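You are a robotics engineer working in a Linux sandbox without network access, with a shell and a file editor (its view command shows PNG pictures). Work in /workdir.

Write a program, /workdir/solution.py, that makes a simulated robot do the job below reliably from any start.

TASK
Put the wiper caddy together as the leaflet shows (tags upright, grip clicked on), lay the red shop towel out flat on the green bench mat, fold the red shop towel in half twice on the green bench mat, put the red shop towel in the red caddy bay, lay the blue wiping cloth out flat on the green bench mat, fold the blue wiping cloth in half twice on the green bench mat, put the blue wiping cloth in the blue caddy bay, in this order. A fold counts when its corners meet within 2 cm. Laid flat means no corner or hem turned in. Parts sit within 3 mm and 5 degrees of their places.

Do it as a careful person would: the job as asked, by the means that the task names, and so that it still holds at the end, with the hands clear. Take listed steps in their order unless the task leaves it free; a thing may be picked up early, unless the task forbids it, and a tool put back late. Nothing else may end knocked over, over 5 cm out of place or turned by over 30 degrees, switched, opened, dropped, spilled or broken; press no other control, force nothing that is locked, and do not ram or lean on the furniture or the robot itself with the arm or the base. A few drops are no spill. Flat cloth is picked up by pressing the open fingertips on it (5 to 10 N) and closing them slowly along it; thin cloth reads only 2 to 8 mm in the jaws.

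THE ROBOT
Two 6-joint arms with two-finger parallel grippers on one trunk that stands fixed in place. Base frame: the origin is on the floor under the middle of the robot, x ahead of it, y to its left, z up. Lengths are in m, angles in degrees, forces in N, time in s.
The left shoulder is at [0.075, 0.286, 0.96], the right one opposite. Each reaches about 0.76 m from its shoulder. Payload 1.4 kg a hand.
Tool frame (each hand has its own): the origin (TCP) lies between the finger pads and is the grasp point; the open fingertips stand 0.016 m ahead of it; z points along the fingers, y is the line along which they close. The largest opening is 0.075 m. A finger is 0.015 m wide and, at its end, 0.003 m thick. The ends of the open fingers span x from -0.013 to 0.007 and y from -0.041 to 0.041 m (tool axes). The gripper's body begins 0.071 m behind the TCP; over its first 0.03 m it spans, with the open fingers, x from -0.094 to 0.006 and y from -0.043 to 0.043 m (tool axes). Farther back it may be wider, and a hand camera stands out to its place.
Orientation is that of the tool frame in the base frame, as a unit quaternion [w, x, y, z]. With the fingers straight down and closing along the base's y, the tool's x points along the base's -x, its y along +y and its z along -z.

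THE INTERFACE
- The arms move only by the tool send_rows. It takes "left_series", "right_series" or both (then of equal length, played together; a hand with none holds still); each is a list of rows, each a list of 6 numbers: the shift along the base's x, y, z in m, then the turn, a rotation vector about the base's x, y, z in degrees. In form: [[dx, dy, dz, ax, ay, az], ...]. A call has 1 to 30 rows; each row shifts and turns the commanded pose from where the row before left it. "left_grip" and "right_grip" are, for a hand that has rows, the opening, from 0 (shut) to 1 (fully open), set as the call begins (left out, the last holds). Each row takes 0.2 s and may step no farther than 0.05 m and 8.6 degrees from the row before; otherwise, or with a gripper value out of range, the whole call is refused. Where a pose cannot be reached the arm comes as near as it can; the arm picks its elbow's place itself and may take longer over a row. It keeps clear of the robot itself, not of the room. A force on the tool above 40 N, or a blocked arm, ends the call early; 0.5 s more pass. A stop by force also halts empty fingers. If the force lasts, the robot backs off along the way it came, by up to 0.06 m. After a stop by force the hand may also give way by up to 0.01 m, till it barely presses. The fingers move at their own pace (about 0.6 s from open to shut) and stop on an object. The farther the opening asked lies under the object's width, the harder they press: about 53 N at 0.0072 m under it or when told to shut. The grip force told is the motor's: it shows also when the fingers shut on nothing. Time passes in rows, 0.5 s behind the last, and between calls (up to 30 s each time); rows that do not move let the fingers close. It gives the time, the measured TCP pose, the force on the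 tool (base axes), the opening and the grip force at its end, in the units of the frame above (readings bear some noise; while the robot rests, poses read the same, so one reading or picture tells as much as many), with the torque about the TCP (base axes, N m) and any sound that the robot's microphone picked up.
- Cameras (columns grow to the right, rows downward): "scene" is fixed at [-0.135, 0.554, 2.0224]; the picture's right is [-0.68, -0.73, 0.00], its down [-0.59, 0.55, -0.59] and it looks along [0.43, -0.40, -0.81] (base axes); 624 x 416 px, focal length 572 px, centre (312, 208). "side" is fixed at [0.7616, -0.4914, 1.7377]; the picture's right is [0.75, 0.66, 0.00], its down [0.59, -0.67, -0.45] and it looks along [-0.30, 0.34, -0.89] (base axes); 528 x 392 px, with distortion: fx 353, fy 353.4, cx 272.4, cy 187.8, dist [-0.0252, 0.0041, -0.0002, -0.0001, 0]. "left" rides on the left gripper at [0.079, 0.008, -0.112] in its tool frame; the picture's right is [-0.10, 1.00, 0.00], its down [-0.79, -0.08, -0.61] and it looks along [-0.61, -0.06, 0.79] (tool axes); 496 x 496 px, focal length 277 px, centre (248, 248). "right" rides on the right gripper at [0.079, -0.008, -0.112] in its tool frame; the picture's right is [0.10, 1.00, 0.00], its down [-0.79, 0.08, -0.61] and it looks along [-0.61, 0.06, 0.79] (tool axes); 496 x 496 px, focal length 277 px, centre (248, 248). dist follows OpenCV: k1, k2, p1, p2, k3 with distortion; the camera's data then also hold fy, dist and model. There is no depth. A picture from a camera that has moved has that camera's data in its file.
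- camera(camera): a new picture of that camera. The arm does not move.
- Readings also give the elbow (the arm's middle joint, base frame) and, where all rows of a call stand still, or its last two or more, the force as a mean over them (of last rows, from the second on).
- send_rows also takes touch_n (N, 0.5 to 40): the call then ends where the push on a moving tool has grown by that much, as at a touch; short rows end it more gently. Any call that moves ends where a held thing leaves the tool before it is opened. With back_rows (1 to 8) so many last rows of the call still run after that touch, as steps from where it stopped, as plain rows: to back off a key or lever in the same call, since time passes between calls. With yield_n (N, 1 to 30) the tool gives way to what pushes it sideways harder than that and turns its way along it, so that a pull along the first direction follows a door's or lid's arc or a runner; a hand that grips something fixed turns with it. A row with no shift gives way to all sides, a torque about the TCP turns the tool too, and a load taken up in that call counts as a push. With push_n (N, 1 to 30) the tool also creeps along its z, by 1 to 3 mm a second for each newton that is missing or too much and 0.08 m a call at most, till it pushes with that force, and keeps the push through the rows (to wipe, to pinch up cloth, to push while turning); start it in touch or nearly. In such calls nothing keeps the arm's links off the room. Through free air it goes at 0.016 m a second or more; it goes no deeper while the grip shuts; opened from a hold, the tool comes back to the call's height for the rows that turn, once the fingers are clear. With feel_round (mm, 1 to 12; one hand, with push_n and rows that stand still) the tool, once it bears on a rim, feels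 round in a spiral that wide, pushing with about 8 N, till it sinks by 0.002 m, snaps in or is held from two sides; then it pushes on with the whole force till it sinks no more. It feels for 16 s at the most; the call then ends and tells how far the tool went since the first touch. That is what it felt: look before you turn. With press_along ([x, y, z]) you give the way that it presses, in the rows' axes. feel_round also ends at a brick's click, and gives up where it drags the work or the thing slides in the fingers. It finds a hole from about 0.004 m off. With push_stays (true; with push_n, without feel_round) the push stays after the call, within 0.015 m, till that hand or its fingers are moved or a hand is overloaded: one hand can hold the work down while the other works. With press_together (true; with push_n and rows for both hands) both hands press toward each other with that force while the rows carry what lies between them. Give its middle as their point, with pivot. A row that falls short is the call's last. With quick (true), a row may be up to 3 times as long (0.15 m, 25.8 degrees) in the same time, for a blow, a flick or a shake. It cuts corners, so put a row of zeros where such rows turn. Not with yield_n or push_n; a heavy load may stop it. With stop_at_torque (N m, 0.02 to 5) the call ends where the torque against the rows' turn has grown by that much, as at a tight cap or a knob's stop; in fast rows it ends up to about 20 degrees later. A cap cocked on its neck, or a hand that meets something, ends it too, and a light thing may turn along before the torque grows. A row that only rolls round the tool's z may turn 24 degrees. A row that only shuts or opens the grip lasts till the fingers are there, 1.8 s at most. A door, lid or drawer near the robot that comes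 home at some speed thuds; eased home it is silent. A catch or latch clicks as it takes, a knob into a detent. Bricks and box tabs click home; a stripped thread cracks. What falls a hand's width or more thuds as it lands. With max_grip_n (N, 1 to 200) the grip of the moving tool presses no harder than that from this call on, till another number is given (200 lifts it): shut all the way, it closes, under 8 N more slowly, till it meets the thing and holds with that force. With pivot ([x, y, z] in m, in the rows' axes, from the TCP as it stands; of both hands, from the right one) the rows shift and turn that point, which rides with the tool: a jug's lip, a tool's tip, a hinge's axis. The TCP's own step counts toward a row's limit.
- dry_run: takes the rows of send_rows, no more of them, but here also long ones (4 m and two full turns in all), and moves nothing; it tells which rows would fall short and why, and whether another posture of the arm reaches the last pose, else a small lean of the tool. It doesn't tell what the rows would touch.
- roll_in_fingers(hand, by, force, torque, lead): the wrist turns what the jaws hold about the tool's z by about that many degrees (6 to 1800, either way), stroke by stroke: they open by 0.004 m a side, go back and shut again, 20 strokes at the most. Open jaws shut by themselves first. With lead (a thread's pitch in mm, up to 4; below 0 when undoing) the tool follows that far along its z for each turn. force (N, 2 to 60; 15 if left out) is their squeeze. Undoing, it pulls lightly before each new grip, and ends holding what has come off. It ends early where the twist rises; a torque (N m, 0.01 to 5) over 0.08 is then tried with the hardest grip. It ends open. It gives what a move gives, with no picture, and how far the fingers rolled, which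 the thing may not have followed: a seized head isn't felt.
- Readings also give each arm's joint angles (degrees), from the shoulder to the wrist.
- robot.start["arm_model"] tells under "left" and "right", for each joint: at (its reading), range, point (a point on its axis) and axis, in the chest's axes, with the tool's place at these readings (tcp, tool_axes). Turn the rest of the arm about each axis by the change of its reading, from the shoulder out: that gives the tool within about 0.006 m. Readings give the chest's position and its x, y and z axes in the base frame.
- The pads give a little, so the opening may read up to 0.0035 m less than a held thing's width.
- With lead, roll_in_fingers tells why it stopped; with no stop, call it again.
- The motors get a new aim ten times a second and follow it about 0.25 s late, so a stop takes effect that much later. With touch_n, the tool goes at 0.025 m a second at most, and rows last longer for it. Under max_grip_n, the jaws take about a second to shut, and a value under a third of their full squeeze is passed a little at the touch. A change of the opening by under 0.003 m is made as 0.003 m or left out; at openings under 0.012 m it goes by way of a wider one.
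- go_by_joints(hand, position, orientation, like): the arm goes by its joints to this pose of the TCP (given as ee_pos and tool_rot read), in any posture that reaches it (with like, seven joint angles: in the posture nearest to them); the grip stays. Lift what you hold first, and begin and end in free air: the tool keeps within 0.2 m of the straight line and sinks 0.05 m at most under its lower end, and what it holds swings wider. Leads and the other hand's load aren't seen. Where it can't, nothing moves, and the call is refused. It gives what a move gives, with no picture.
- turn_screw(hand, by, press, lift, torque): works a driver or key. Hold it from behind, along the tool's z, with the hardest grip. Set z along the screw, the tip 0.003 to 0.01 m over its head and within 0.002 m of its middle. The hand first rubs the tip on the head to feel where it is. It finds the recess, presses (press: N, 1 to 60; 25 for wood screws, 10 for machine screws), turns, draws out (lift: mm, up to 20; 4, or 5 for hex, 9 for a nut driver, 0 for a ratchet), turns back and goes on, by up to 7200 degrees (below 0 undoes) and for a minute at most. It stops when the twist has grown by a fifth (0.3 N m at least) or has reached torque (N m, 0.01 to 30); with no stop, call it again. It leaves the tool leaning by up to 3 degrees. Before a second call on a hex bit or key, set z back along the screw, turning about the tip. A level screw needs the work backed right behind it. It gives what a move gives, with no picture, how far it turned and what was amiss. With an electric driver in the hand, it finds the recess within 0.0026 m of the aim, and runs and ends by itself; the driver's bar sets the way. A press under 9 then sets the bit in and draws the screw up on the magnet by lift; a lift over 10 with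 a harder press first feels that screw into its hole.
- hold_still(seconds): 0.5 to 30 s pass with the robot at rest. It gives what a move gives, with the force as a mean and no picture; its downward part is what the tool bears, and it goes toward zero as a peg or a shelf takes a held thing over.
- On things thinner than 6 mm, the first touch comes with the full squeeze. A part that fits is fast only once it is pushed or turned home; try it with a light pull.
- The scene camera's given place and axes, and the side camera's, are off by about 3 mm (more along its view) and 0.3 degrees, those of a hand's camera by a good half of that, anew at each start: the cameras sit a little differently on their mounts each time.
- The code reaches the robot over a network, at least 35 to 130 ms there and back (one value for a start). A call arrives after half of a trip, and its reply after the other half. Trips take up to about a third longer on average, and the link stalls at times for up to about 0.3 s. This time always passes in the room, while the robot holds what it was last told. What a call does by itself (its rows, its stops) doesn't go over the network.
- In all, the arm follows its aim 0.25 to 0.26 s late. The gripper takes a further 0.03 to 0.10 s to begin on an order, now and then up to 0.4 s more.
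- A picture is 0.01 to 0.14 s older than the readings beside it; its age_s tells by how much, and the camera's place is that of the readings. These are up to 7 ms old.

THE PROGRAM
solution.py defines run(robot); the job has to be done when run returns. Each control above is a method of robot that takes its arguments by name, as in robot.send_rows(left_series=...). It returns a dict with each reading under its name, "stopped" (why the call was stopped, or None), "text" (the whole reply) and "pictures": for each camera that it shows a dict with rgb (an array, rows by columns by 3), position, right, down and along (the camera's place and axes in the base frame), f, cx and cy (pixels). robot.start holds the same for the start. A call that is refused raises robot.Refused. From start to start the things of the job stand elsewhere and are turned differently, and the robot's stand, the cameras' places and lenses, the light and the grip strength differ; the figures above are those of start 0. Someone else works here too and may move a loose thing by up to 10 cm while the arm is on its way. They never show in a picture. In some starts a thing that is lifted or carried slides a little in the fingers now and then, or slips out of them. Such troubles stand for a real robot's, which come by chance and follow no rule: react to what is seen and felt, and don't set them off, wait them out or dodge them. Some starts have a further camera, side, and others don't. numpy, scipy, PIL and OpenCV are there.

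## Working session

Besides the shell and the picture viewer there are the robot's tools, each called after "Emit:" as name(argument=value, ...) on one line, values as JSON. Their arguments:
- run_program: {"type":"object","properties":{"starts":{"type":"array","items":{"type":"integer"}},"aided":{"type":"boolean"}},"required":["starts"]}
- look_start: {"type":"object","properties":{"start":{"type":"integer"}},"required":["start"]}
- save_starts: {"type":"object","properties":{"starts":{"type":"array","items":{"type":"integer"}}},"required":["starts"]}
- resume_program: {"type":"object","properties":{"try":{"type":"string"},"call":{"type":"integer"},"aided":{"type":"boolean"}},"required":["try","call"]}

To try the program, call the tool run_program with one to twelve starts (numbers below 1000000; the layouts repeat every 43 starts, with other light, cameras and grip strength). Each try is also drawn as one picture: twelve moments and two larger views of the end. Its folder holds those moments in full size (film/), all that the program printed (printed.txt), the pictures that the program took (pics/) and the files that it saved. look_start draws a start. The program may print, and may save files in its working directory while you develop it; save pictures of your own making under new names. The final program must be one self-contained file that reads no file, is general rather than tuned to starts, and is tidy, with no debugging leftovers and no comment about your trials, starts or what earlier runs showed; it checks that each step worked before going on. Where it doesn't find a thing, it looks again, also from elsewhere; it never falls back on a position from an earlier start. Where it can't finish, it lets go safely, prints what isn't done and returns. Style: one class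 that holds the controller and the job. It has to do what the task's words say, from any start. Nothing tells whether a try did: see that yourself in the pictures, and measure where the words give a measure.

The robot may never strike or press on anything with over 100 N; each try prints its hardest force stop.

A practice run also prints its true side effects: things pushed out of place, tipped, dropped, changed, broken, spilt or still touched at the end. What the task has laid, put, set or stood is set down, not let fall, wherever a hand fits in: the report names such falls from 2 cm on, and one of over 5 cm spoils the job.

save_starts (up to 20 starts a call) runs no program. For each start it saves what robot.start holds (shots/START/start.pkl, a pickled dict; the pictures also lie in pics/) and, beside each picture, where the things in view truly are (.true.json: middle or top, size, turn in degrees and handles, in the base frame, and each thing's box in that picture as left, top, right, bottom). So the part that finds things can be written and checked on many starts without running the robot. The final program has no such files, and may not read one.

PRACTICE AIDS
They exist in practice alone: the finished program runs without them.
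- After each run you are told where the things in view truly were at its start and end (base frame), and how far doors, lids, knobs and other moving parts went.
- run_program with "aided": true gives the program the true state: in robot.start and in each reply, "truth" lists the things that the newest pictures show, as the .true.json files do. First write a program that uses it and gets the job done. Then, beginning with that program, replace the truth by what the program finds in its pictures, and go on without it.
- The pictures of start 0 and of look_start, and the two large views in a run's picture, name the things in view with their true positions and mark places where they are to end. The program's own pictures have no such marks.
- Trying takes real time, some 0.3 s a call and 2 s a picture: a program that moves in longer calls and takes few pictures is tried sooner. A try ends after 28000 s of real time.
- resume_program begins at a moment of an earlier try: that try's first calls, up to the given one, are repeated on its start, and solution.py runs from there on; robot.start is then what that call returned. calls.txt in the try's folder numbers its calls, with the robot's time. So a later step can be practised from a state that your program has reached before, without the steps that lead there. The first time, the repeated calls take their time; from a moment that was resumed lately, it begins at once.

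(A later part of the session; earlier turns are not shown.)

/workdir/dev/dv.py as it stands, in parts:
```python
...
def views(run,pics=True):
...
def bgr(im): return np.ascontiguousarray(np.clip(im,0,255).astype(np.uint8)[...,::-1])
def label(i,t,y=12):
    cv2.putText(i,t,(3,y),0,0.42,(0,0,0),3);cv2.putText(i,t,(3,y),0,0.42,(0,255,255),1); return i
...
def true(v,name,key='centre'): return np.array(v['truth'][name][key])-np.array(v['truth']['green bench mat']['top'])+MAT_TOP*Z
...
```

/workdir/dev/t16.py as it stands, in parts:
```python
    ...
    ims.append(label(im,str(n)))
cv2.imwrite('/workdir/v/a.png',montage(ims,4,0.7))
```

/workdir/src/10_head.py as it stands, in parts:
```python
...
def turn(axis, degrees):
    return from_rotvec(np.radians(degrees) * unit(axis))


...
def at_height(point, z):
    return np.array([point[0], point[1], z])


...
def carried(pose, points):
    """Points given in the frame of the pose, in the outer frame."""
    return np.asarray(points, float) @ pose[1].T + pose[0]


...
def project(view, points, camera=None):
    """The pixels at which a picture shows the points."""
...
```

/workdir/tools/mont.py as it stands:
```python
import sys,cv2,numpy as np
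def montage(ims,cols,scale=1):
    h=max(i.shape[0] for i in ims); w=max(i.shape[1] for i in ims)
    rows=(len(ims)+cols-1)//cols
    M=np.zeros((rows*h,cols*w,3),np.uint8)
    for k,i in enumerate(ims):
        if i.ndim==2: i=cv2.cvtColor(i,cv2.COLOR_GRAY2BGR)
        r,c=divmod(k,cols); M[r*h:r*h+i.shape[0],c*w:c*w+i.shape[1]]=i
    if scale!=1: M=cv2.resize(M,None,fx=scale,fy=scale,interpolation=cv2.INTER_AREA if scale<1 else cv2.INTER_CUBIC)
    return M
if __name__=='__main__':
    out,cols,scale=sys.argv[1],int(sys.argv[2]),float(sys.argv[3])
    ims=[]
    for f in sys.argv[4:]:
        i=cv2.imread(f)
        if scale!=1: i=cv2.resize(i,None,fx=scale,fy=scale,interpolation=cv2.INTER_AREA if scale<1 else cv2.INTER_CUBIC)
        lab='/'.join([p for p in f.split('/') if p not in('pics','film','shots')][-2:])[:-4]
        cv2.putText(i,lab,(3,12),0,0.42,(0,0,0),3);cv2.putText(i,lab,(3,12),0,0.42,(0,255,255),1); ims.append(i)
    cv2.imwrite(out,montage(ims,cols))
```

Emit:
run_program(starts=[0,1,2,3,4,10,11,13,16,19,21,25], aided=true)

```text
start 0: the program ran to its end; ended at 110 s after 77 calls; force stops 0; side effects: none; picture: runs/017_start0/film.png
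truly, at the start (base frame, m): divider middle [0.343, -0.488, 0.788], turned -26.0 degrees; red tag middle [0.505, -0.484, 0.781], turned -14.0 degrees; blue tag middle [0.684, -0.457, 0.781], turned 1.0 degrees; carry grip middle [0.725, -0.234, 0.753], turned 82.0 degrees; red shop towel middle [0.385, 0.367, 0.757], its own corners [[0.421, 0.393, 0.741], [0.484, 0.347, 0.751], [0.322, 0.344, 0.741], [0.343, 0.448, 0.748]], 26% lying open; green bench mat top [0.425, 0.0, 0.742], turned -90.0 degrees; red caddy bay top [0.368, -0.305, 0.744], turned -90.0 degrees; blue wiping cloth middle [0.598, 0.36, 0.759], its own corners [[0.52, 0.364, 0.741], [0.518, 0.301, 0.741], [0.587, 0.279, 0.753], [0.63, 0.467, 0.741]], 23% lying open; blue caddy bay top [0.562, -0.305, 0.744], turned -90.0 degrees; divider stand middle [0.343, -0.488, 0.753], turned -26.0 degrees; first tag stand middle [0.505, -0.484, 0.753], turned -14.0 degrees; wiper caddy middle [0.465, -0.301, 0.765], turned -90.0 degrees
truly, at the end (base frame, m): divider middle [0.343, -0.488, 0.788], turned -26.0 degrees; red tag middle [0.505, -0.484, 0.781], turned -14.0 degrees; blue tag middle [0.684, -0.457, 0.781], turned 1.0 degrees; carry grip middle [0.725, -0.234, 0.753], turned 82.0 degrees; red shop towel middle [0.385, 0.367, 0.757], its own corners [[0.421, 0.393, 0.741], [0.484, 0.347, 0.751], [0.322, 0.344, 0.741], [0.343, 0.448, 0.748]], 26% lying open; green bench mat top [0.425, 0.0, 0.742], turned -90.0 degrees; red caddy bay top [0.368, -0.305, 0.744], turned -90.0 degrees; blue wiping cloth middle [0.598, 0.36, 0.759], its own corners [[0.52, 0.364, 0.741], [0.518, 0.301, 0.741], [0.587, 0.279, 0.753], [0.63, 0.467, 0.741]], 23% lying open; blue caddy bay top [0.562, -0.305, 0.744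], turned -90.0 degrees; wiper caddy middle [0.465, -0.301, 0.765], turned -90.0 degrees; second tag stand middle [0.684, -0.457, 0.753], turned 1.0 degrees; first tag stand middle [0.505, -0.484, 0.753], turned -14.0 degrees; leaflet middle [0.744, 0.055, 0.873], turned -86.0 degrees; divider stand middle [0.343, -0.488, 0.753], turned -26.0 degrees

start 1: the program ran to its end; ended at 112 s after 77 calls; force stops 0; side effects: none; picture: runs/017_start1/film.png
truly, at the start (base frame, m): divider middle [0.368, -0.459, 0.788], turned -1.0 degrees; red tag middle [0.524, -0.501, 0.781], turned 30.0 degrees; blue tag middle [0.659, -0.488, 0.781], turned -4.0 degrees; carry grip middle [0.763, -0.277, 0.753], turned 112.0 degrees; red shop towel middle [0.36, 0.344, 0.76], its own corners [[0.394, 0.365, 0.741], [0.454, 0.318, 0.752], [0.294, 0.315, 0.741], [0.316, 0.417, 0.741]], 24% lying open; green bench mat top [0.425, 0.0, 0.742], turned -90.0 degrees; red caddy bay top [0.368, -0.305, 0.744], turned -90.0 degrees; blue wiping cloth middle [0.564, 0.319, 0.759], its own corners [[0.501, 0.311, 0.741], [0.533, 0.231, 0.744], [0.567, 0.224, 0.75], [0.559, 0.442, 0.741]], 22% lying open; blue caddy bay top [0.562, -0.305, 0.744], turned -90.0 degrees; divider stand middle [0.368, -0.459, 0.753], turned -1.0 degrees; first tag stand middle [0.524, -0.501, 0.753], turned 30.0 degrees; wiper caddy middle [0.465, -0.301, 0.765], turned -90.0 degrees
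truly, at the end (base frame, m): divider middle [0.368, -0.459, 0.788], turned -1.0 degrees; red tag middle [0.524, -0.501, 0.781], turned 30.0 degrees; blue tag middle [0.659, -0.488, 0.781], turned -4.0 degrees; carry grip middle [0.763, -0.277, 0.753], turned 112.0 degrees; red shop towel middle [0.36, 0.344, 0.76], its own corners [[0.394, 0.365, 0.741], [0.454, 0.318, 0.752], [0.294, 0.315, 0.741], [0.316, 0.417, 0.741]], 24% lying open; green bench mat top [0.425, 0.0, 0.742], turned -90.0 degrees; red caddy bay top [0.368, -0.305, 0.744], turned -90.0 degrees; blue wiping cloth middle [0.564, 0.319, 0.759], its own corners [[0.501, 0.311, 0.741], [0.533, 0.231, 0.744], [0.567, 0.224, 0.75], [0.559, 0.442, 0.741]], 22% lying open; blue caddy bay top [0.562, -0.305, 0.744], turned -90.0 degrees; wiper caddy middle [0.465, -0.301, 0.765], turned -90.0 degrees; first tag stand middle [0.524, -0.501, 0.753], turned 30.0 degrees; second tag stand middle [0.659, -0.488, 0.753], turned -4.0 degrees; divider stand middle [0.368, -0.459, 0.753], turned -1.0 degrees; leaflet middle [0.773, 0.06, 0.873], turned -104.0 degrees

start 2: the program ran to its end; ended at 116 s after 77 calls; force stops 0; side effects: none; picture: runs/017_start2/film.png
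truly, at the start (base frame, m): divider middle [0.369, -0.472, 0.788], turned 8.0 degrees; red tag middle [0.52, -0.451, 0.781], turned -5.0 degrees; blue tag middle [0.63, -0.497, 0.781], turned -30.0 degrees; carry grip middle [0.631, -0.025, 0.753], turned 78.0 degrees; red shop towel middle [0.363, 0.287, 0.758], its own corners [[0.396, 0.308, 0.741], [0.455, 0.256, 0.748], [0.286, 0.293, 0.741], [0.32, 0.357, 0.741]], 25% lying open; green bench mat top [0.425, 0.0, 0.742], turned -90.0 degrees; red caddy bay top [0.368, -0.305, 0.744], turned -90.0 degrees; blue wiping cloth middle [0.584, 0.342, 0.76], its own corners [[0.513, 0.322, 0.741], [0.56, 0.25, 0.741], [0.622, 0.306, 0.78], [0.595, 0.464, 0.741]], 24% lying open; blue caddy bay top [0.562, -0.305, 0.744], turned -90.0 degrees; divider stand middle [0.369, -0.472, 0.753], turned 8.0 degrees; wiper caddy middle [0.465, -0.301, 0.765], turned -90.0 degrees; first tag stand middle [0.52, -0.451, 0.753], turned -5.0 degrees; second tag stand middle [0.63, -0.497, 0.753], turned -30.0 degrees
truly, at the end (base frame, m): divider middle [0.369, -0.472, 0.788], turned 8.0 degrees; red tag middle [0.52, -0.451, 0.781], turned -5.0 degrees; blue tag middle [0.63, -0.497, 0.781], turned -30.0 degrees; carry grip middle [0.631, -0.025, 0.753], turned 78.0 degrees; red shop towel middle [0.363, 0.287, 0.758], its own corners [[0.396, 0.308, 0.741], [0.455, 0.256, 0.748], [0.286, 0.293, 0.741], [0.32, 0.357, 0.741]], 25% lying open; green bench mat top [0.425, 0.0, 0.742], turned -90.0 degrees; red caddy bay top [0.368, -0.305, 0.744], turned -90.0 degrees; blue wiping cloth middle [0.584, 0.342, 0.76], its own corners [[0.513, 0.322, 0.741], [0.56, 0.25, 0.741], [0.622, 0.306, 0.78], [0.595, 0.464, 0.741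]], 24% lying open; blue caddy bay top [0.562, -0.305, 0.744], turned -90.0 degrees; wiper caddy middle [0.465, -0.301, 0.765], turned -90.0 degrees; leaflet middle [0.827, -0.129, 0.873], turned -83.0 degrees; first tag stand middle [0.52, -0.451, 0.753], turned -5.0 degrees; second tag stand middle [0.63, -0.497, 0.753], turned -30.0 degrees; divider stand middle [0.369, -0.472, 0.753], turned 8.0 degrees

start 3: the program ran to its end; ended at 76 s after 59 calls; force stops 0; side effects: none; picture: runs/017_start3/film.png
truly, at the start (base frame, m): divider middle [0.36, -0.461, 0.788], turned -4.0 degrees; red tag middle [0.521, -0.457, 0.781], turned -16.0 degrees; blue tag middle [0.749, -0.404, 0.781], turned 30.0 degrees; carry grip middle [0.669, -0.062, 0.753], turned 90.0 degrees; red shop towel middle [0.381, 0.362, 0.757], its own corners [[0.43, 0.372, 0.741], [0.438, 0.295, 0.744], [0.29, 0.392, 0.741], [0.349, 0.449, 0.745]], 25% lying open; green bench mat top [0.425, 0.0, 0.742], turned -90.0 degrees; red caddy bay top [0.368, -0.305, 0.744], turned -90.0 degrees; blue wiping cloth middle [0.616, 0.372, 0.757], its own corners [[0.545, 0.348, 0.741], [0.612, 0.284, 0.742], [0.605, 0.264, 0.768], [0.583, 0.48, 0.741]], 23% lying open; blue caddy bay top [0.562, -0.305, 0.744], turned -90.0 degrees; divider stand middle [0.36, -0.461, 0.753], turned -4.0 degrees; first tag stand middle [0.521, -0.457, 0.753], turned -16.0 degrees; wiper caddy middle [0.465, -0.301, 0.765], turned -90.0 degrees
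truly, at the end (base frame, m): divider middle [0.36, -0.461, 0.788], turned -4.0 degrees; red tag middle [0.521, -0.457, 0.781], turned -16.0 degrees; blue tag middle [0.749, -0.404, 0.781], turned 30.0 degrees; carry grip middle [0.669, -0.062, 0.753], turned 90.0 degrees; red shop towel middle [0.381, 0.362, 0.757], its own corners [[0.43, 0.372, 0.741], [0.438, 0.295, 0.744], [0.29, 0.392, 0.741], [0.349, 0.449, 0.745]], 25% lying open; green bench mat top [0.425, 0.0, 0.742], turned -90.0 degrees; red caddy bay top [0.368, -0.305, 0.744], turned -90.0 degrees; blue wiping cloth middle [0.616, 0.372, 0.757], its own corners [[0.545, 0.348, 0.741], [0.612, 0.284, 0.742], [0.605, 0.264, 0.768], [0.583, 0.48, 0.741]], 23% lying open; blue caddy bay top [0.562, -0.305, 0.744], turned -90.0 degrees; divider stand middle [0.36, -0.461, 0.753], turned -4.0 degrees; first tag stand middle [0.521, -0.457, 0.753], turned -16.0 degrees; wiper caddy middle [0.465, -0.301, 0.765], turned -90.0 degrees

start 4: the program ran to its end; ended at 77 s after 59 calls; force stops 0; side effects: none; picture: runs/017_start4/film.png
truly, at the start (base frame, m): divider middle [0.35, -0.518, 0.788], turned 1.0 degrees; red tag middle [0.502, -0.506, 0.781], turned 6.0 degrees; blue tag middle [0.597, -0.519, 0.781], turned -7.0 degrees; carry grip middle [0.625, -0.025, 0.753], turned 124.0 degrees; red shop towel middle [0.358, 0.209, 0.755], its own corners [[0.416, 0.229, 0.741], [0.441, 0.164, 0.759], [0.264, 0.228, 0.741], [0.338, 0.296, 0.742]], 28% lying open; green bench mat top [0.425, -0.05, 0.742], turned -90.0 degrees; red caddy bay top [0.368, -0.355, 0.744], turned -90.0 degrees; blue wiping cloth middle [0.582, 0.223, 0.757], its own corners [[0.513, 0.215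, 0.741], [0.555, 0.123, 0.744], [0.568, 0.148, 0.761], [0.57, 0.327, 0.741]], 23% lying open; blue caddy bay top [0.562, -0.355, 0.744], turned -90.0 degrees; divider stand middle [0.35, -0.518, 0.753], turned 1.0 degrees; first tag stand middle [0.502, -0.506, 0.753], turned 6.0 degrees; wiper caddy middle [0.465, -0.351, 0.765], turned -90.0 degrees; second tag stand middle [0.597, -0.519, 0.753], turned -7.0 degrees
truly, at the end (base frame, m): divider middle [0.35, -0.518, 0.788], turned 1.0 degrees; red tag middle [0.502, -0.506, 0.781], turned 6.0 degrees; blue tag middle [0.597, -0.519, 0.781], turned -7.0 degrees; carry grip middle [0.625, -0.025, 0.753], turned 124.0 degrees; red shop towel middle [0.358, 0.209, 0.755], its own corners [[0.416, 0.229, 0.741], [0.441, 0.164, 0.759], [0.264, 0.228, 0.741], [0.338, 0.296, 0.742]], 28% lying open; green bench mat top [0.425, -0.05, 0.742], turned -90.0 degrees; red caddy bay top [0.368, -0.355, 0.744], turned -90.0 degrees; blue wiping cloth middle [0.582, 0.223, 0.757], its own corners [[0.513, 0.215, 0.741], [0.555, 0.123, 0.744], [0.568, 0.148, 0.761], [0.57, 0.327, 0.741]], 23% lying open; blue caddy bay top [0.562, -0.355, 0.744], turned -90.0 degrees; divider stand middle [0.35, -0.518, 0.753], turned 1.0 degrees; first tag stand middle [0.502, -0.506, 0.753], turned 6.0 degrees; wiper caddy middle [0.465, -0.351, 0.765], turned -90.0 degrees; second tag stand middle [0.597, -0.519, 0.753], turned -7.0 degrees; orange lead middle [0.48, 0.725, 0.743]

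start 10: the program ran to its end; ended at 86 s after 62 calls; force stops 0; side effects: none; picture: runs/017_start10/film.png
truly, at the start (base frame, m): divider middle [0.369, -0.473, 0.788], turned -4.0 degrees; red tag middle [0.521, -0.483, 0.781], turned 10.0 degrees; blue tag middle [0.651, -0.459, 0.781], turned -20.0 degrees; carry grip middle [0.608, -0.005, 0.754], turned -132.0 degrees; red shop towel middle [0.348, 0.296, 0.758], its own corners [[0.376, 0.31, 0.741], [0.43, 0.244, 0.752], [0.238, 0.279, 0.741], [0.312, 0.377, 0.748]], 25% lying open; green bench mat top [0.425, 0.0, 0.742], turned -90.0 degrees; red caddy bay top [0.368, -0.305, 0.744], turned -90.0 degrees; blue wiping cloth middle [0.585, 0.351, 0.76], its own corners [[0.514, 0.356, 0.741], [0.52, 0.27, 0.749], [0.584, 0.261, 0.741], [0.601, 0.458, 0.741]], 23% lying open; blue caddy bay top [0.562, -0.305, 0.744], turned -90.0 degrees; divider stand middle [0.369, -0.473, 0.753], turned -4.0 degrees; wiper caddy middle [0.465, -0.301, 0.765], turned -90.0 degrees; first tag stand middle [0.521, -0.483, 0.753], turned 10.0 degrees; second tag stand middle [0.651, -0.459, 0.753], turned -20.0 degrees
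truly, at the end (base frame, m): divider middle [0.369, -0.473, 0.788], turned -4.0 degrees; red tag middle [0.521, -0.483, 0.781], turned 10.0 degrees; blue tag middle [0.651, -0.459, 0.781], turned -20.0 degrees; carry grip middle [0.608, -0.005, 0.754], turned -132.0 degrees; red shop towel middle [0.348, 0.296, 0.758], its own corners [[0.376, 0.31, 0.741], [0.43, 0.244, 0.752], [0.238, 0.279, 0.741], [0.312, 0.377, 0.748]], 25% lying open; green bench mat top [0.425, 0.0, 0.742], turned -90.0 degrees; red caddy bay top [0.368, -0.305, 0.744], turned -90.0 degrees; blue wiping cloth middle [0.585, 0.351, 0.76], its own corners [[0.514, 0.356, 0.741], [0.52, 0.27, 0.749], [0.584, 0.261, 0.741], [0.601, 0.458, 0.741]], 23% lying open; blue caddy bay top [0.562, -0.305, 0.744], turned -90.0 degrees; divider stand middle [0.369, -0.473, 0.753], turned -4.0 degrees; first tag stand middle [0.521, -0.483, 0.753], turned 10.0 degrees; wiper caddy middle [0.465, -0.301, 0.765], turned -90.0 degrees; second tag stand middle [0.651, -0.459, 0.753], turned -20.0 degrees

start 11: the program ran to its end; ended at 76 s after 59 calls; force stops 0; side effects: none; picture: runs/017_start11/film.png
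truly, at the start (base frame, m): divider middle [0.337, -0.658, 0.788], turned -2.0 degrees; red tag middle [0.47, -0.605, 0.781], turned 0.0 degrees; blue tag middle [0.666, -0.546, 0.781], turned 14.0 degrees; carry grip middle [0.558, -0.149, 0.754], turned 38.0 degrees; red shop towel middle [0.29, 0.139, 0.758], its own corners [[0.323, 0.156, 0.741], [0.377, 0.097, 0.752], [0.219, 0.121, 0.741], [0.235, 0.208, 0.741]], 25% lying open; green bench mat top [0.375, -0.15, 0.742], turned -90.0 degrees; red caddy bay top [0.318, -0.455, 0.744], turned -90.0 degrees; blue wiping cloth middle [0.537, 0.19, 0.759], its own corners [[0.464, 0.213, 0.741], [0.496, 0.116, 0.742], [0.506, 0.188, 0.773], [0.559, 0.326, 0.741]], 30% lying open; blue caddy bay top [0.512, -0.455, 0.744], turned -90.0 degrees; divider stand middle [0.337, -0.658, 0.753], turned -2.0 degrees; wiper caddy middle [0.415, -0.451, 0.765], turned -90.0 degrees; first tag stand middle [0.47, -0.605, 0.753], turned 0.0 degrees
truly, at the end (base frame, m): divider middle [0.337, -0.658, 0.788], turned -2.0 degrees; red tag middle [0.47, -0.605, 0.781], turned 0.0 degrees; blue tag middle [0.666, -0.546, 0.781], turned 14.0 degrees; carry grip middle [0.558, -0.149, 0.754], turned 38.0 degrees; red shop towel middle [0.29, 0.139, 0.758], its own corners [[0.323, 0.156, 0.741], [0.377, 0.097, 0.752], [0.219, 0.121, 0.741], [0.235, 0.208, 0.741]], 25% lying open; green bench mat top [0.375, -0.15, 0.742], turned -90.0 degrees; red caddy bay top [0.318, -0.455, 0.744], turned -90.0 degrees; blue wiping cloth middle [0.537, 0.19, 0.759], its own corners [[0.464, 0.213, 0.741], [0.496, 0.116, 0.742], [0.506, 0.188, 0.773], [0.559, 0.326, 0.741]], 30% lying open; blue caddy bay top [0.512, -0.455, 0.744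], turned -90.0 degrees; divider stand middle [0.337, -0.658, 0.753], turned -2.0 degrees; first tag stand middle [0.47, -0.605, 0.753], turned 0.0 degrees; wiper caddy middle [0.415, -0.451, 0.765], turned -90.0 degrees; orange lead middle [0.43, 0.625, 0.743]; orange plug middle [0.562, 0.602, 0.747], turned -90.0 degrees; return spring middle [0.385, -1.003, 0.746], turned -90.0 degrees; orange plug middle [0.562, 0.647, 0.747], turned -90.0 degrees

start 13: the program ran to its end; ended at 78 s after 59 calls; force stops 0; side effects: none; picture: runs/017_start13/film.png
truly, at the start (base frame, m): divider middle [0.371, -0.51, 0.788], turned 1.0 degrees; red tag middle [0.523, -0.524, 0.781], turned 0.0 degrees; blue tag middle [0.722, -0.489, 0.781], turned 23.0 degrees; carry grip middle [0.62, -0.061, 0.753], turned 115.0 degrees; red shop towel middle [0.372, 0.242, 0.757], its own corners [[0.409, 0.259, 0.741], [0.454, 0.201, 0.743], [0.275, 0.244, 0.741], [0.325, 0.312, 0.741]], 24% lying open; green bench mat top [0.425, -0.05, 0.742], turned -90.0 degrees; red caddy bay top [0.368, -0.355, 0.744], turned -90.0 degrees; blue wiping cloth middle [0.59, 0.275, 0.763], its own corners [[0.53, 0.265, 0.741], [0.567, 0.183, 0.741], [0.581, 0.192, 0.761], [0.611, 0.396, 0.741]], 22% lying open; blue caddy bay top [0.562, -0.355, 0.744], turned -90.0 degrees; divider stand middle [0.371, -0.51, 0.753], turned 1.0 degrees; wiper caddy middle [0.465, -0.351, 0.765], turned -90.0 degrees; first tag stand middle [0.523, -0.524, 0.753], turned 0.0 degrees
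truly, at the end (base frame, m): divider middle [0.371, -0.51, 0.788], turned 1.0 degrees; red tag middle [0.523, -0.524, 0.781], turned 0.0 degrees; blue tag middle [0.722, -0.489, 0.781], turned 23.0 degrees; carry grip middle [0.62, -0.061, 0.753], turned 115.0 degrees; red shop towel middle [0.372, 0.242, 0.757], its own corners [[0.409, 0.259, 0.741], [0.454, 0.201, 0.743], [0.275, 0.244, 0.741], [0.325, 0.312, 0.741]], 24% lying open; green bench mat top [0.425, -0.05, 0.742], turned -90.0 degrees; red caddy bay top [0.368, -0.355, 0.744], turned -90.0 degrees; blue wiping cloth middle [0.59, 0.275, 0.763], its own corners [[0.53, 0.265, 0.741], [0.567, 0.183, 0.741], [0.581, 0.192, 0.761], [0.611, 0.396, 0.741]], 22% lying open; blue caddy bay top [0.562, -0.355, 0.744], turned -90.0 degrees; divider stand middle [0.371, -0.51, 0.753], turned 1.0 degrees; first tag stand middle [0.523, -0.524, 0.753], turned 0.0 degrees; wiper caddy middle [0.465, -0.351, 0.765], turned -90.0 degrees; orange lead middle [0.48, 0.725, 0.743]; second tag stand middle [0.722, -0.489, 0.753], turned 23.0 degrees

start 16: the program ran to its end; ended at 77 s after 59 calls; force stops 0; side effects: none; picture: runs/017_start16/film.png
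truly, at the start (base frame, m): divider middle [0.347, -0.5, 0.788], turned -6.0 degrees; red tag middle [0.522, -0.461, 0.781], turned -8.0 degrees; blue tag middle [0.747, -0.422, 0.781], turned -24.0 degrees; carry grip middle [0.632, -0.074, 0.753], turned -98.0 degrees; red shop towel middle [0.388, 0.307, 0.761], its own corners [[0.415, 0.32, 0.741], [0.474, 0.269, 0.751], [0.316, 0.315, 0.741], [0.346, 0.376, 0.742]], 25% lying open; green bench mat top [0.425, 0.0, 0.742], turned -90.0 degrees; red caddy bay top [0.368, -0.305, 0.744], turned -90.0 degrees; blue wiping cloth middle [0.578, 0.328, 0.762], its own corners [[0.511, 0.318, 0.741], [0.573, 0.254, 0.744], [0.602, 0.239, 0.741], [0.564, 0.438, 0.741]], 21% lying open; blue caddy bay top [0.562, -0.305, 0.744], turned -90.0 degrees; divider stand middle [0.347, -0.5, 0.753], turned -6.0 degrees; first tag stand middle [0.522, -0.461, 0.753], turned -8.0 degrees; wiper caddy middle [0.465, -0.301, 0.765], turned -90.0 degrees
truly, at the end (base frame, m): divider middle [0.347, -0.5, 0.788], turned -6.0 degrees; red tag middle [0.522, -0.461, 0.781], turned -8.0 degrees; blue tag middle [0.747, -0.422, 0.781], turned -24.0 degrees; carry grip middle [0.632, -0.074, 0.753], turned -98.0 degrees; red shop towel middle [0.388, 0.307, 0.761], its own corners [[0.415, 0.32, 0.741], [0.474, 0.269, 0.751], [0.316, 0.315, 0.741], [0.346, 0.376, 0.742]], 25% lying open; green bench mat top [0.425, 0.0, 0.742], turned -90.0 degrees; red caddy bay top [0.368, -0.305, 0.744], turned -90.0 degrees; blue wiping cloth middle [0.578, 0.328, 0.762], its own corners [[0.511, 0.318, 0.741], [0.573, 0.254, 0.744], [0.602, 0.239, 0.741], [0.564, 0.438, 0.741]], 21% lying open; blue caddy bay top [0.562, -0.305, 0.744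], turned -90.0 degrees; divider stand middle [0.347, -0.5, 0.753], turned -6.0 degrees; first tag stand middle [0.522, -0.461, 0.753], turned -8.0 degrees; wiper caddy middle [0.465, -0.301, 0.765], turned -90.0 degrees; return spring middle [0.435, -0.853, 0.746], turned -90.0 degrees

start 19: the program ran to its end; ended at 80 s after 59 calls; force stops 0; side effects: none; picture: runs/017_start19/film.png
truly, at the start (base frame, m): divider middle [0.359, -0.495, 0.788], turned -15.0 degrees; red tag middle [0.511, -0.503, 0.781], turned 9.0 degrees; blue tag middle [0.621, -0.5, 0.781], turned -18.0 degrees; carry grip middle [0.723, -0.252, 0.753], turned 149.0 degrees; red shop towel middle [0.368, 0.379, 0.76], its own corners [[0.397, 0.371, 0.741], [0.423, 0.304, 0.751], [0.291, 0.421, 0.741], [0.366, 0.458, 0.741]], 23% lying open; green bench mat top [0.425, 0.0, 0.742], turned -90.0 degrees; red caddy bay top [0.368, -0.305, 0.744], turned -90.0 degrees; blue wiping cloth middle [0.607, 0.29, 0.761], its own corners [[0.536, 0.251, 0.741], [0.594, 0.199, 0.741], [0.589, 0.2, 0.749], [0.591, 0.415, 0.741]], 25% lying open; blue caddy bay top [0.562, -0.305, 0.744], turned -90.0 degrees; divider stand middle [0.359, -0.495, 0.753], turned -15.0 degrees; first tag stand middle [0.511, -0.503, 0.753], turned 9.0 degrees; wiper caddy middle [0.465, -0.301, 0.765], turned -90.0 degrees; second tag stand middle [0.621, -0.5, 0.753], turned -18.0 degrees; leaflet middle [0.753, 0.069, 0.873], turned -98.0 degrees
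truly, at the end (base frame, m): divider middle [0.359, -0.495, 0.788], turned -15.0 degrees; red tag middle [0.511, -0.503, 0.781], turned 9.0 degrees; blue tag middle [0.621, -0.5, 0.781], turned -18.0 degrees; carry grip middle [0.723, -0.252, 0.753], turned 149.0 degrees; red shop towel middle [0.368, 0.379, 0.76], its own corners [[0.397, 0.371, 0.741], [0.423, 0.304, 0.751], [0.291, 0.421, 0.741], [0.366, 0.458, 0.741]], 23% lying open; green bench mat top [0.425, 0.0, 0.742], turned -90.0 degrees; red caddy bay top [0.368, -0.305, 0.744], turned -90.0 degrees; blue wiping cloth middle [0.607, 0.29, 0.761], its own corners [[0.536, 0.251, 0.741], [0.594, 0.199, 0.741], [0.589, 0.2, 0.749], [0.591, 0.415, 0.741]], 25% lying open; blue caddy bay top [0.562, -0.305, 0.744], turned -90.0 degrees; divider stand middle [0.359, -0.495, 0.753], turned -15.0 degrees; first tag stand middle [0.511, -0.503, 0.753], turned 9.0 degrees; wiper caddy middle [0.465, -0.301, 0.765], turned -90.0 degrees; second tag stand middle [0.621, -0.5, 0.753], turned -18.0 degrees; return spring middle [0.435, -0.853, 0.746], turned -90.0 degrees

start 21: the program ran to its end; ended at 80 s after 59 calls; force stops 0; side effects: none; picture: runs/017_start21/film.png
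truly, at the start (base frame, m): divider middle [0.361, -0.483, 0.788], turned 2.0 degrees; red tag middle [0.528, -0.46, 0.781], turned 3.0 degrees; blue tag middle [0.497, -0.539, 0.781], turned 24.0 degrees; carry grip middle [0.667, -0.129, 0.753], turned 82.0 degrees; red shop towel middle [0.335, 0.342, 0.76], its own corners [[0.377, 0.363, 0.741], [0.421, 0.295, 0.749], [0.246, 0.35, 0.741], [0.299, 0.415, 0.741]], 29% lying open; green bench mat top [0.425, 0.0, 0.742], turned -90.0 degrees; red caddy bay top [0.368, -0.305, 0.744], turned -90.0 degrees; blue wiping cloth middle [0.563, 0.36, 0.765], its own corners [[0.504, 0.358, 0.741], [0.537, 0.272, 0.748], [0.594, 0.306, 0.741], [0.555, 0.475, 0.741]], 19% lying open; blue caddy bay top [0.562, -0.305, 0.744], turned -90.0 degrees; divider stand middle [0.361, -0.483, 0.753], turned 2.0 degrees; second tag stand middle [0.497, -0.539, 0.753], turned 24.0 degrees; first tag stand middle [0.528, -0.46, 0.753], turned 3.0 degrees; wiper caddy middle [0.465, -0.301, 0.765], turned -90.0 degrees; return spring middle [0.435, -0.853, 0.746], turned -90.0 degrees; spacer sleeve middle [0.429, -0.94, 0.77], turned -90.0 degrees
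truly, at the end (base frame, m): divider middle [0.361, -0.483, 0.788], turned 2.0 degrees; red tag middle [0.528, -0.46, 0.781], turned 3.0 degrees; blue tag middle [0.497, -0.539, 0.781], turned 24.0 degrees; carry grip middle [0.667, -0.129, 0.753], turned 82.0 degrees; red shop towel middle [0.335, 0.342, 0.76], its own corners [[0.377, 0.363, 0.741], [0.421, 0.295, 0.749], [0.246, 0.35, 0.741], [0.299, 0.415, 0.741]], 29% lying open; green bench mat top [0.425, 0.0, 0.742], turned -90.0 degrees; red caddy bay top [0.368, -0.305, 0.744], turned -90.0 degrees; blue wiping cloth middle [0.563, 0.36, 0.765], its own corners [[0.504, 0.358, 0.741], [0.537, 0.272, 0.748], [0.594, 0.306, 0.741], [0.555, 0.475, 0.741]], 19% lying open; blue caddy bay top [0.562, -0.305, 0.744], turned -90.0 degrees; divider stand middle [0.361, -0.483, 0.753], turned 2.0 degrees; second tag stand middle [0.497, -0.539, 0.753], turned 24.0 degrees; first tag stand middle [0.528, -0.46, 0.753], turned 3.0 degrees; wiper caddy middle [0.465, -0.301, 0.765], turned -90.0 degrees; return spring middle [0.435, -0.853, 0.746], turned -90.0 degrees

start 25: the program ran to its end; ended at 80 s after 59 calls; force stops 0; side effects: none; picture: runs/017_start25/film.png
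truly, at the start (base frame, m): divider middle [0.299, -0.62, 0.788], turned -2.0 degrees; red tag middle [0.466, -0.648, 0.781], turned 16.0 degrees; blue tag middle [0.569, -0.656, 0.781], turned -9.0 degrees; carry grip middle [0.683, -0.477, 0.753], turned -32.0 degrees; red shop towel middle [0.307, 0.226, 0.758], its own corners [[0.351, 0.25, 0.741], [0.395, 0.189, 0.747], [0.206, 0.239, 0.741], [0.276, 0.302, 0.743]], 25% lying open; green bench mat top [0.375, -0.15, 0.742], turned -90.0 degrees; red caddy bay top [0.318, -0.455, 0.744], turned -90.0 degrees; blue wiping cloth middle [0.528, 0.186, 0.758], its own corners [[0.465, 0.168, 0.741], [0.54, 0.091, 0.742], [0.527, 0.085, 0.759], [0.496, 0.288, 0.741]], 23% lying open; blue caddy bay top [0.512, -0.455, 0.744], turned -90.0 degrees; divider stand middle [0.299, -0.62, 0.753], turned -2.0 degrees; wiper caddy middle [0.415, -0.451, 0.765], turned -90.0 degrees; first tag stand middle [0.466, -0.648, 0.753], turned 16.0 degrees
truly, at the end (base frame, m): divider middle [0.299, -0.62, 0.788], turned -2.0 degrees; red tag middle [0.466, -0.648, 0.781], turned 16.0 degrees; blue tag middle [0.569, -0.656, 0.781], turned -9.0 degrees; carry grip middle [0.683, -0.477, 0.753], turned -32.0 degrees; red shop towel middle [0.307, 0.226, 0.758], its own corners [[0.351, 0.25, 0.741], [0.395, 0.189, 0.747], [0.206, 0.239, 0.741], [0.276, 0.302, 0.743]], 25% lying open; green bench mat top [0.375, -0.15, 0.742], turned -90.0 degrees; red caddy bay top [0.318, -0.455, 0.744], turned -90.0 degrees; blue wiping cloth middle [0.528, 0.186, 0.758], its own corners [[0.465, 0.168, 0.741], [0.54, 0.091, 0.742], [0.527, 0.085, 0.759], [0.496, 0.288, 0.741]], 23% lying open; blue caddy bay top [0.512, -0.455,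 0.744], turned -90.0 degrees; divider stand middle [0.299, -0.62, 0.753], turned -2.0 degrees; first tag stand middle [0.466, -0.648, 0.753], turned 16.0 degrees; wiper caddy middle [0.415, -0.451, 0.765], turned -90.0 degrees; orange lead middle [0.429, 0.625, 0.743]; second tag stand middle [0.569, -0.656, 0.753], turned -9.0 degrees; orange plug middle [0.561, 0.602, 0.747], turned -90.0 degrees; orange plug middle [0.561, 0.648, 0.747], turned -90.0 degrees
solution.py:258: RuntimeWarning: divide by zero encountered in divide
  return MAT_COLOUR / np.median(mat / mat[:, 1:2], 0) if len(mat) > 2000 else np.ones(3)
solution.py:258: RuntimeWarning: invalid value encountered in divide
  return MAT_COLOUR / np.median(mat / mat[:, 1:2], 0) if len(mat) > 2000 else np.ones(3)
```

```bash
cd /workdir && sed -i 's|return MAT_COLOUR / np.median(mat / mat\[:, 1:2\], 0) if|return MAT_COLOUR / np.median(mat / (mat[:, 1:2] + 1e-3), 0) if|' src/10_head.py && grep -E "SHOT|look|>>" runs/017_start0/dev.txt | tail -52 | cut -c1-130 | paste - - | cut -c1-190; grep -c '>>' runs/017*/dev.txt | tr '\n' ' '; head -12 runs/017_start10/dev.txt | cut -c1-150
cat > dev/rect.py <<'EOF'
from dv import *
def rect(v,frame,o,a,b,ra,rb,step=0.00025,gain=1.0,tick=0.01):
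    """plane through o spanned by a (right), b (up), in frame"""
    A=np.arange(ra[0],ra[1],step); B=np.arange(rb[1],rb[0],-step)
    P=np.array(o)+A[None,:,None]*np.array(a)+B[:,None,None]*np.array(b)
    im=cv2.remap(v['image'],project(v,carried(frame,P)).astype(np.float32),None,cv2.INTER_CUBIC); im=bgr(255*(np.clip(im,0,255)/255)**(1/gain))
    for t in np.arange(np.ceil(ra[0]/tick),ra[1]/tick): x=int((t*tick-ra[0])/step); cv2.line(im,(x,im.shape[0]-8),(x,im.shape[0]),(0,255,0),1); cv2.putText(im,'%d'%round(t*tick*1000),(x-8,im.shape[0]-10),0,0.3,(0,255,255))
    for t in np.arange(np.ceil(rb[0]/tick),rb[1]/tick):
        y=int((rb[1]-t*tick)/step); cv2.line(im,(0,y),(8,y),(0,255,0),1); cv2.putText(im,'%d'%round(t*tick*1000),(10,y+3),0,0.3,(0,255,255))
        for u in np.arange(np.ceil(ra[0]/tick),ra[1]/tick): cv2.circle(im,(int((u*tick-ra[0])/step),y),0,(0,255,0))
    return label(im,str(v['n']))
def part(v,n): return at_height(true(v,n),0),turn(Z,v['truth'][n]['yaw'])
def shots(run):
    S={}
    for l in open('/workdir/runs/%s/dev.txt'%run):
        if l.startswith('SHOT'): S.setdefault(l.split()[1],[]).append(int(l.split()[2]))
    return S
def crop(v,p,half,S,gain=1.0):
    c=project(v,p); r=half/((p-v['camera'][0])@v['camera'][1][:,2])*v['focus'][0]; k=S/2/r
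    return label(cv2.warpAffine(bgr(255*(np.clip(v['image'],0,255)/255)**(1/gain)),np.array([[-k,0,S/2+k*c[0]],[0,-k,S/2+k*c[1]]]),(S,S),flags=cv2.INTER_CUBIC),'%s %d'%(v['run'][9:],v['n'])),lambda q:(S/2-k*(project(v,q)-c))
def out(ims,cols): cv2.imwrite('/workdir/v/a.png',montage(ims,cols))
EOF
cd dev; python3 - <<'EOF'
from rect import *
run='017_start0'; V=views(run); S=shots(run); ims=[]
for n in S['div']: ims.append(crop(V[n],true(V[n],'divider'),0.11,360)[0])
for n in S['red']: ims.append(crop(V[n],true(V[n],'red tag'),0.06,360)[0])
for run in ('017_start0','017_start11'):
    V=views(run); S=shots(run)
    for n in S['grip']: ims.append(crop(V[n],true(V[n],'carry grip'),0.06,360,2.2)[0])
out(ims,4)
EOF
```

```text
22 look right support 139 innov [-0.9 -1.4  0.3] [ 0.16  0.06 -0.03] 	23 look right support 319 innov [ 2.5 -1.8 -0.8] [0.13 0.27 0.02] caddy [  40.2 -305. ] -0.01
28 look right support 71 innov [-1.3 -0.3 -0.5] [ 0.03  0.13 -0.02] caddy [  41.2 -304.4] 0.18	SHOT wide 28 [-10.  -4.   0. -70.]
30 look right support 64 innov [-0.3  0.9 -0.7] [0.04 0.14 0.05] caddy [  41.4 -304.6] 0.20	SHOT wide 30 [-14. -16.   0. -50.]
32 look right support 114 innov [-0.1 -0.1 -0.7] [-0.08  0.07 -0.08] caddy [  41.7 -305. ] 0.20	SHOT wide 32 [ -2. -25.   0.  -5.]
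34 look right support 173 innov [-0.2 -1.  -0.4] [-0.13  0.03 -0.07] caddy [  41.2 -305.2] 0.05	SHOT wide 34 [  7. -21.   0.  19.]
36 look right support 0 innov [-0.5 -0.3 -0.6] [-0.06  0.06 -0.01] caddy [  41.2 -305.2] 0.05	SHOT grip 36 [  4. -37.   0.   5.]
38 look right support 64 innov [-0.9  0.2 -1.6] [0.07 0.17 0.01] caddy [  41.6 -305. ] 0.18	SHOT grip 38 [-13. -33.   0. -68.]
40 look right support 31 innov [-0.6 -0.3 -0.6] [0.02 0.   0.  ] caddy [  41.6 -305. ] 0.18	SHOT blue 40 [ -5. -36.   0.   2.]
42 look right support 0 innov [-0.5  0.4 -0.9] [ 0.01  0.17 -0.06] caddy [  41.6 -305. ] 0.18	SHOT blue 42 [-21. -31.   0. -51.]
44 look right support 91 innov [-0.2  0.5 -1.9] [-0.11  0.15  0.03] caddy [  40.1 -306.9] 0.00	SHOT red 44 [ 13. -22.   0.  31.]
46 look right support 114 innov [-0.7 -0.9 -1.7] [-0.03  0.2  -0.1 ] caddy [  40.1 -304.6] 0.16	SHOT red 46 [ -3. -11.   0. -14.]
48 look right support 5 innov [-0.2  0.3 -0.5] [ 0.05  0.15 -0.01] caddy [  40.1 -304.6] 0.16	SHOT red 48 [-19.  -9.   0. -64.]
50 look right support 0 innov [ 0.4  0.7 -0.8] [ 0.21  0.11 -0.01] caddy [  40.1 -304.6] 0.16	SHOT red 50 [ -30.    7.    0. -104.]
52 look right support 0 innov [ 0.5  0.6 -0.6] [ 0.15  0.13 -0.02] caddy [  40.1 -304.6] 0.16	SHOT div 52 [ -28.   14.    0. -116.]
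54 look right support 0 innov [-0.2  0.1 -0.7] [ 0.04  0.14 -0.05] caddy [  40.1 -304.6] 0.16	SHOT div 54 [-20.  -5.   0. -76.]
56 look right support 133 innov [ 0.   0.3 -1.2] [0.04 0.21 0.01] caddy [  39.  -305.5] -0.04	SHOT div 56 [ -5. -10.   0. -26.]
58 look right support 140 innov [ 0.3 -0.4 -0.5] [-0.09  0.1  -0.06] caddy [  38.6 -306.9] -0.28	SHOT div 58 [  8. -25.   0.  19.]
60 look right support 150 innov [-0.6 -0.8 -1.6] [ 0.06  0.16 -0.01] caddy [  40.1 -305.3] 0.20	SHOT slot 60 [  9.   0.  -0. -90.]
62 look right support 145 innov [-0.3  0.2  0.6] [ 0.06  0.   -0.01] caddy [  41.1 -304.6] 0.20	SHOT slot 62 [ -8. -14.   0. -30.]
64 look right support 397 innov [ 0.9  0.1 -0. ] [ 0.03 -0.24  0.17] caddy [  40.7 -304.4] 0.00	SHOT slot 64 [-9. -0.  0. 90.]
66 look right support 165 innov [ 0.2 -1.3 -0.1] [-0.16 -0.04 -0.1 ] caddy [  39.4 -305.6] 0.00	SHOT slot 66 [21. -0.  0. 90.]
68 look right support 291 innov [-0.2 -1.   0. ] [-0.08  0.02 -0.17] caddy [  40.5 -304.1] -0.01	SHOT slot 68 [  5. -26.   0.  10.]
70 look right support 220 innov [-0.1 -0.  -0.1] [-0.05  0.03 -0.07] caddy [  40.8 -304.3] -0.08	SHOT pocket 70 [  1. -19.   0.  -0.]
72 look right support 349 innov [-1.4  0.9  0.3] [-0.18  0.2  -0.  ] caddy [  39.7 -304.2] 0.19	SHOT pocket 72 [ 11.   0.  -0. -90.]
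74 look right support 354 innov [ 0.6 -1.2 -0. ] [ 0.    0.07 -0.07] caddy [  39.3 -304.4] 0.01	SHOT pocket 74 [ 0. -0.  0. 18.]
76 look right support 83 innov [-0.4  0.9 -0.5] [0.03 0.01 0.08] caddy [  40.7 -301.3] 0.33	SHOT pocket 76 [-35.  -5.   0. -92.]
runs/017_start0/dev.txt:0 runs/017_start1/dev.txt:0 runs/017_start10/dev.txt:0 runs/017_start11/dev.txt:0 runs/017_start13/dev.txt:0 runs/017_start16/dev.txt:0 runs/017_start19/dev.txt:0 runs/017_start2/dev.txt:0 runs/017_start21/dev.txt:0 runs/017_start25/dev.txt:0 runs/017_start3/dev.txt:0 runs/017_start4/dev.txt:0 1 park 9r 3s t=3 | l [256.0, 438.1, 249.2] e[-0.6, 0.4, -0.8] F[-1.7, -0.8, -1.2] op 75.1/0 | r [256.8, -438.1, 249.0] e[0.2, -0.4, -1.0] F[-1.6, 1.0,
4 find_mat 10r 2s t=6 | l [347.1, 100.0, 359.1] e[-2.9, 0.0, -0.9] F[-1.1, 1.2, -2.0] op 75.1/0  
6 park 10r 2s t=9 | l [255.6, 438.2, 250.1] e[-1.0, 0.5, 0.1] F[-0.3, 0.5, 0.3] op 75.1/0  
7 calibrate 10r 2s t=12 | l [-98.2, 68.3, 314.8] e[-0.2, 1.1, -0.3] F[-1.4, 1.3, -0.5] op 75.1/0  
8 look left support 159 innov [-5.  -6.5  7.1] [-4.27 -4.62  1.21] 
9 calibrate 8r 2s t=14 | l [-27.7, 20.7, 233.5] e[-1.8, 1.1, 0.7] F[-1.2, 0.5, -0.8] op 75.1/0  
10 look left support 186 innov [-2.8  5.9 -7.6] [ 0.59  0.05 -0.14] 
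11 calibrate 15r 3s t=18 | l [-55.1, 19.3, 214.4] e[0.6, 0.9, -2.0] F[-0.7, 0.5, -0.2] op 75.1/0  
12 look left support 187 innov [-0.7  1.8 -0.7] [-0.11 -0.15  0.06] 
13 calibrate 8r 2s t=20 | l [-77.4, 173.2, 219.2] e[0.8, 0.9, 0.2] F[0.3, -0.9, -0.4] op 75.1/0  
14 look left support 205 innov [-4.3 -0.1 -1.3] [ 0.03 -0.14 -0.32] 
15 park 11r 3s t=24 | l [-168.2, 425.9, 249.0] e[0.3, 0.2, -1.0] F[1.3, 1.9, 0.1] op 75.1/0  
```

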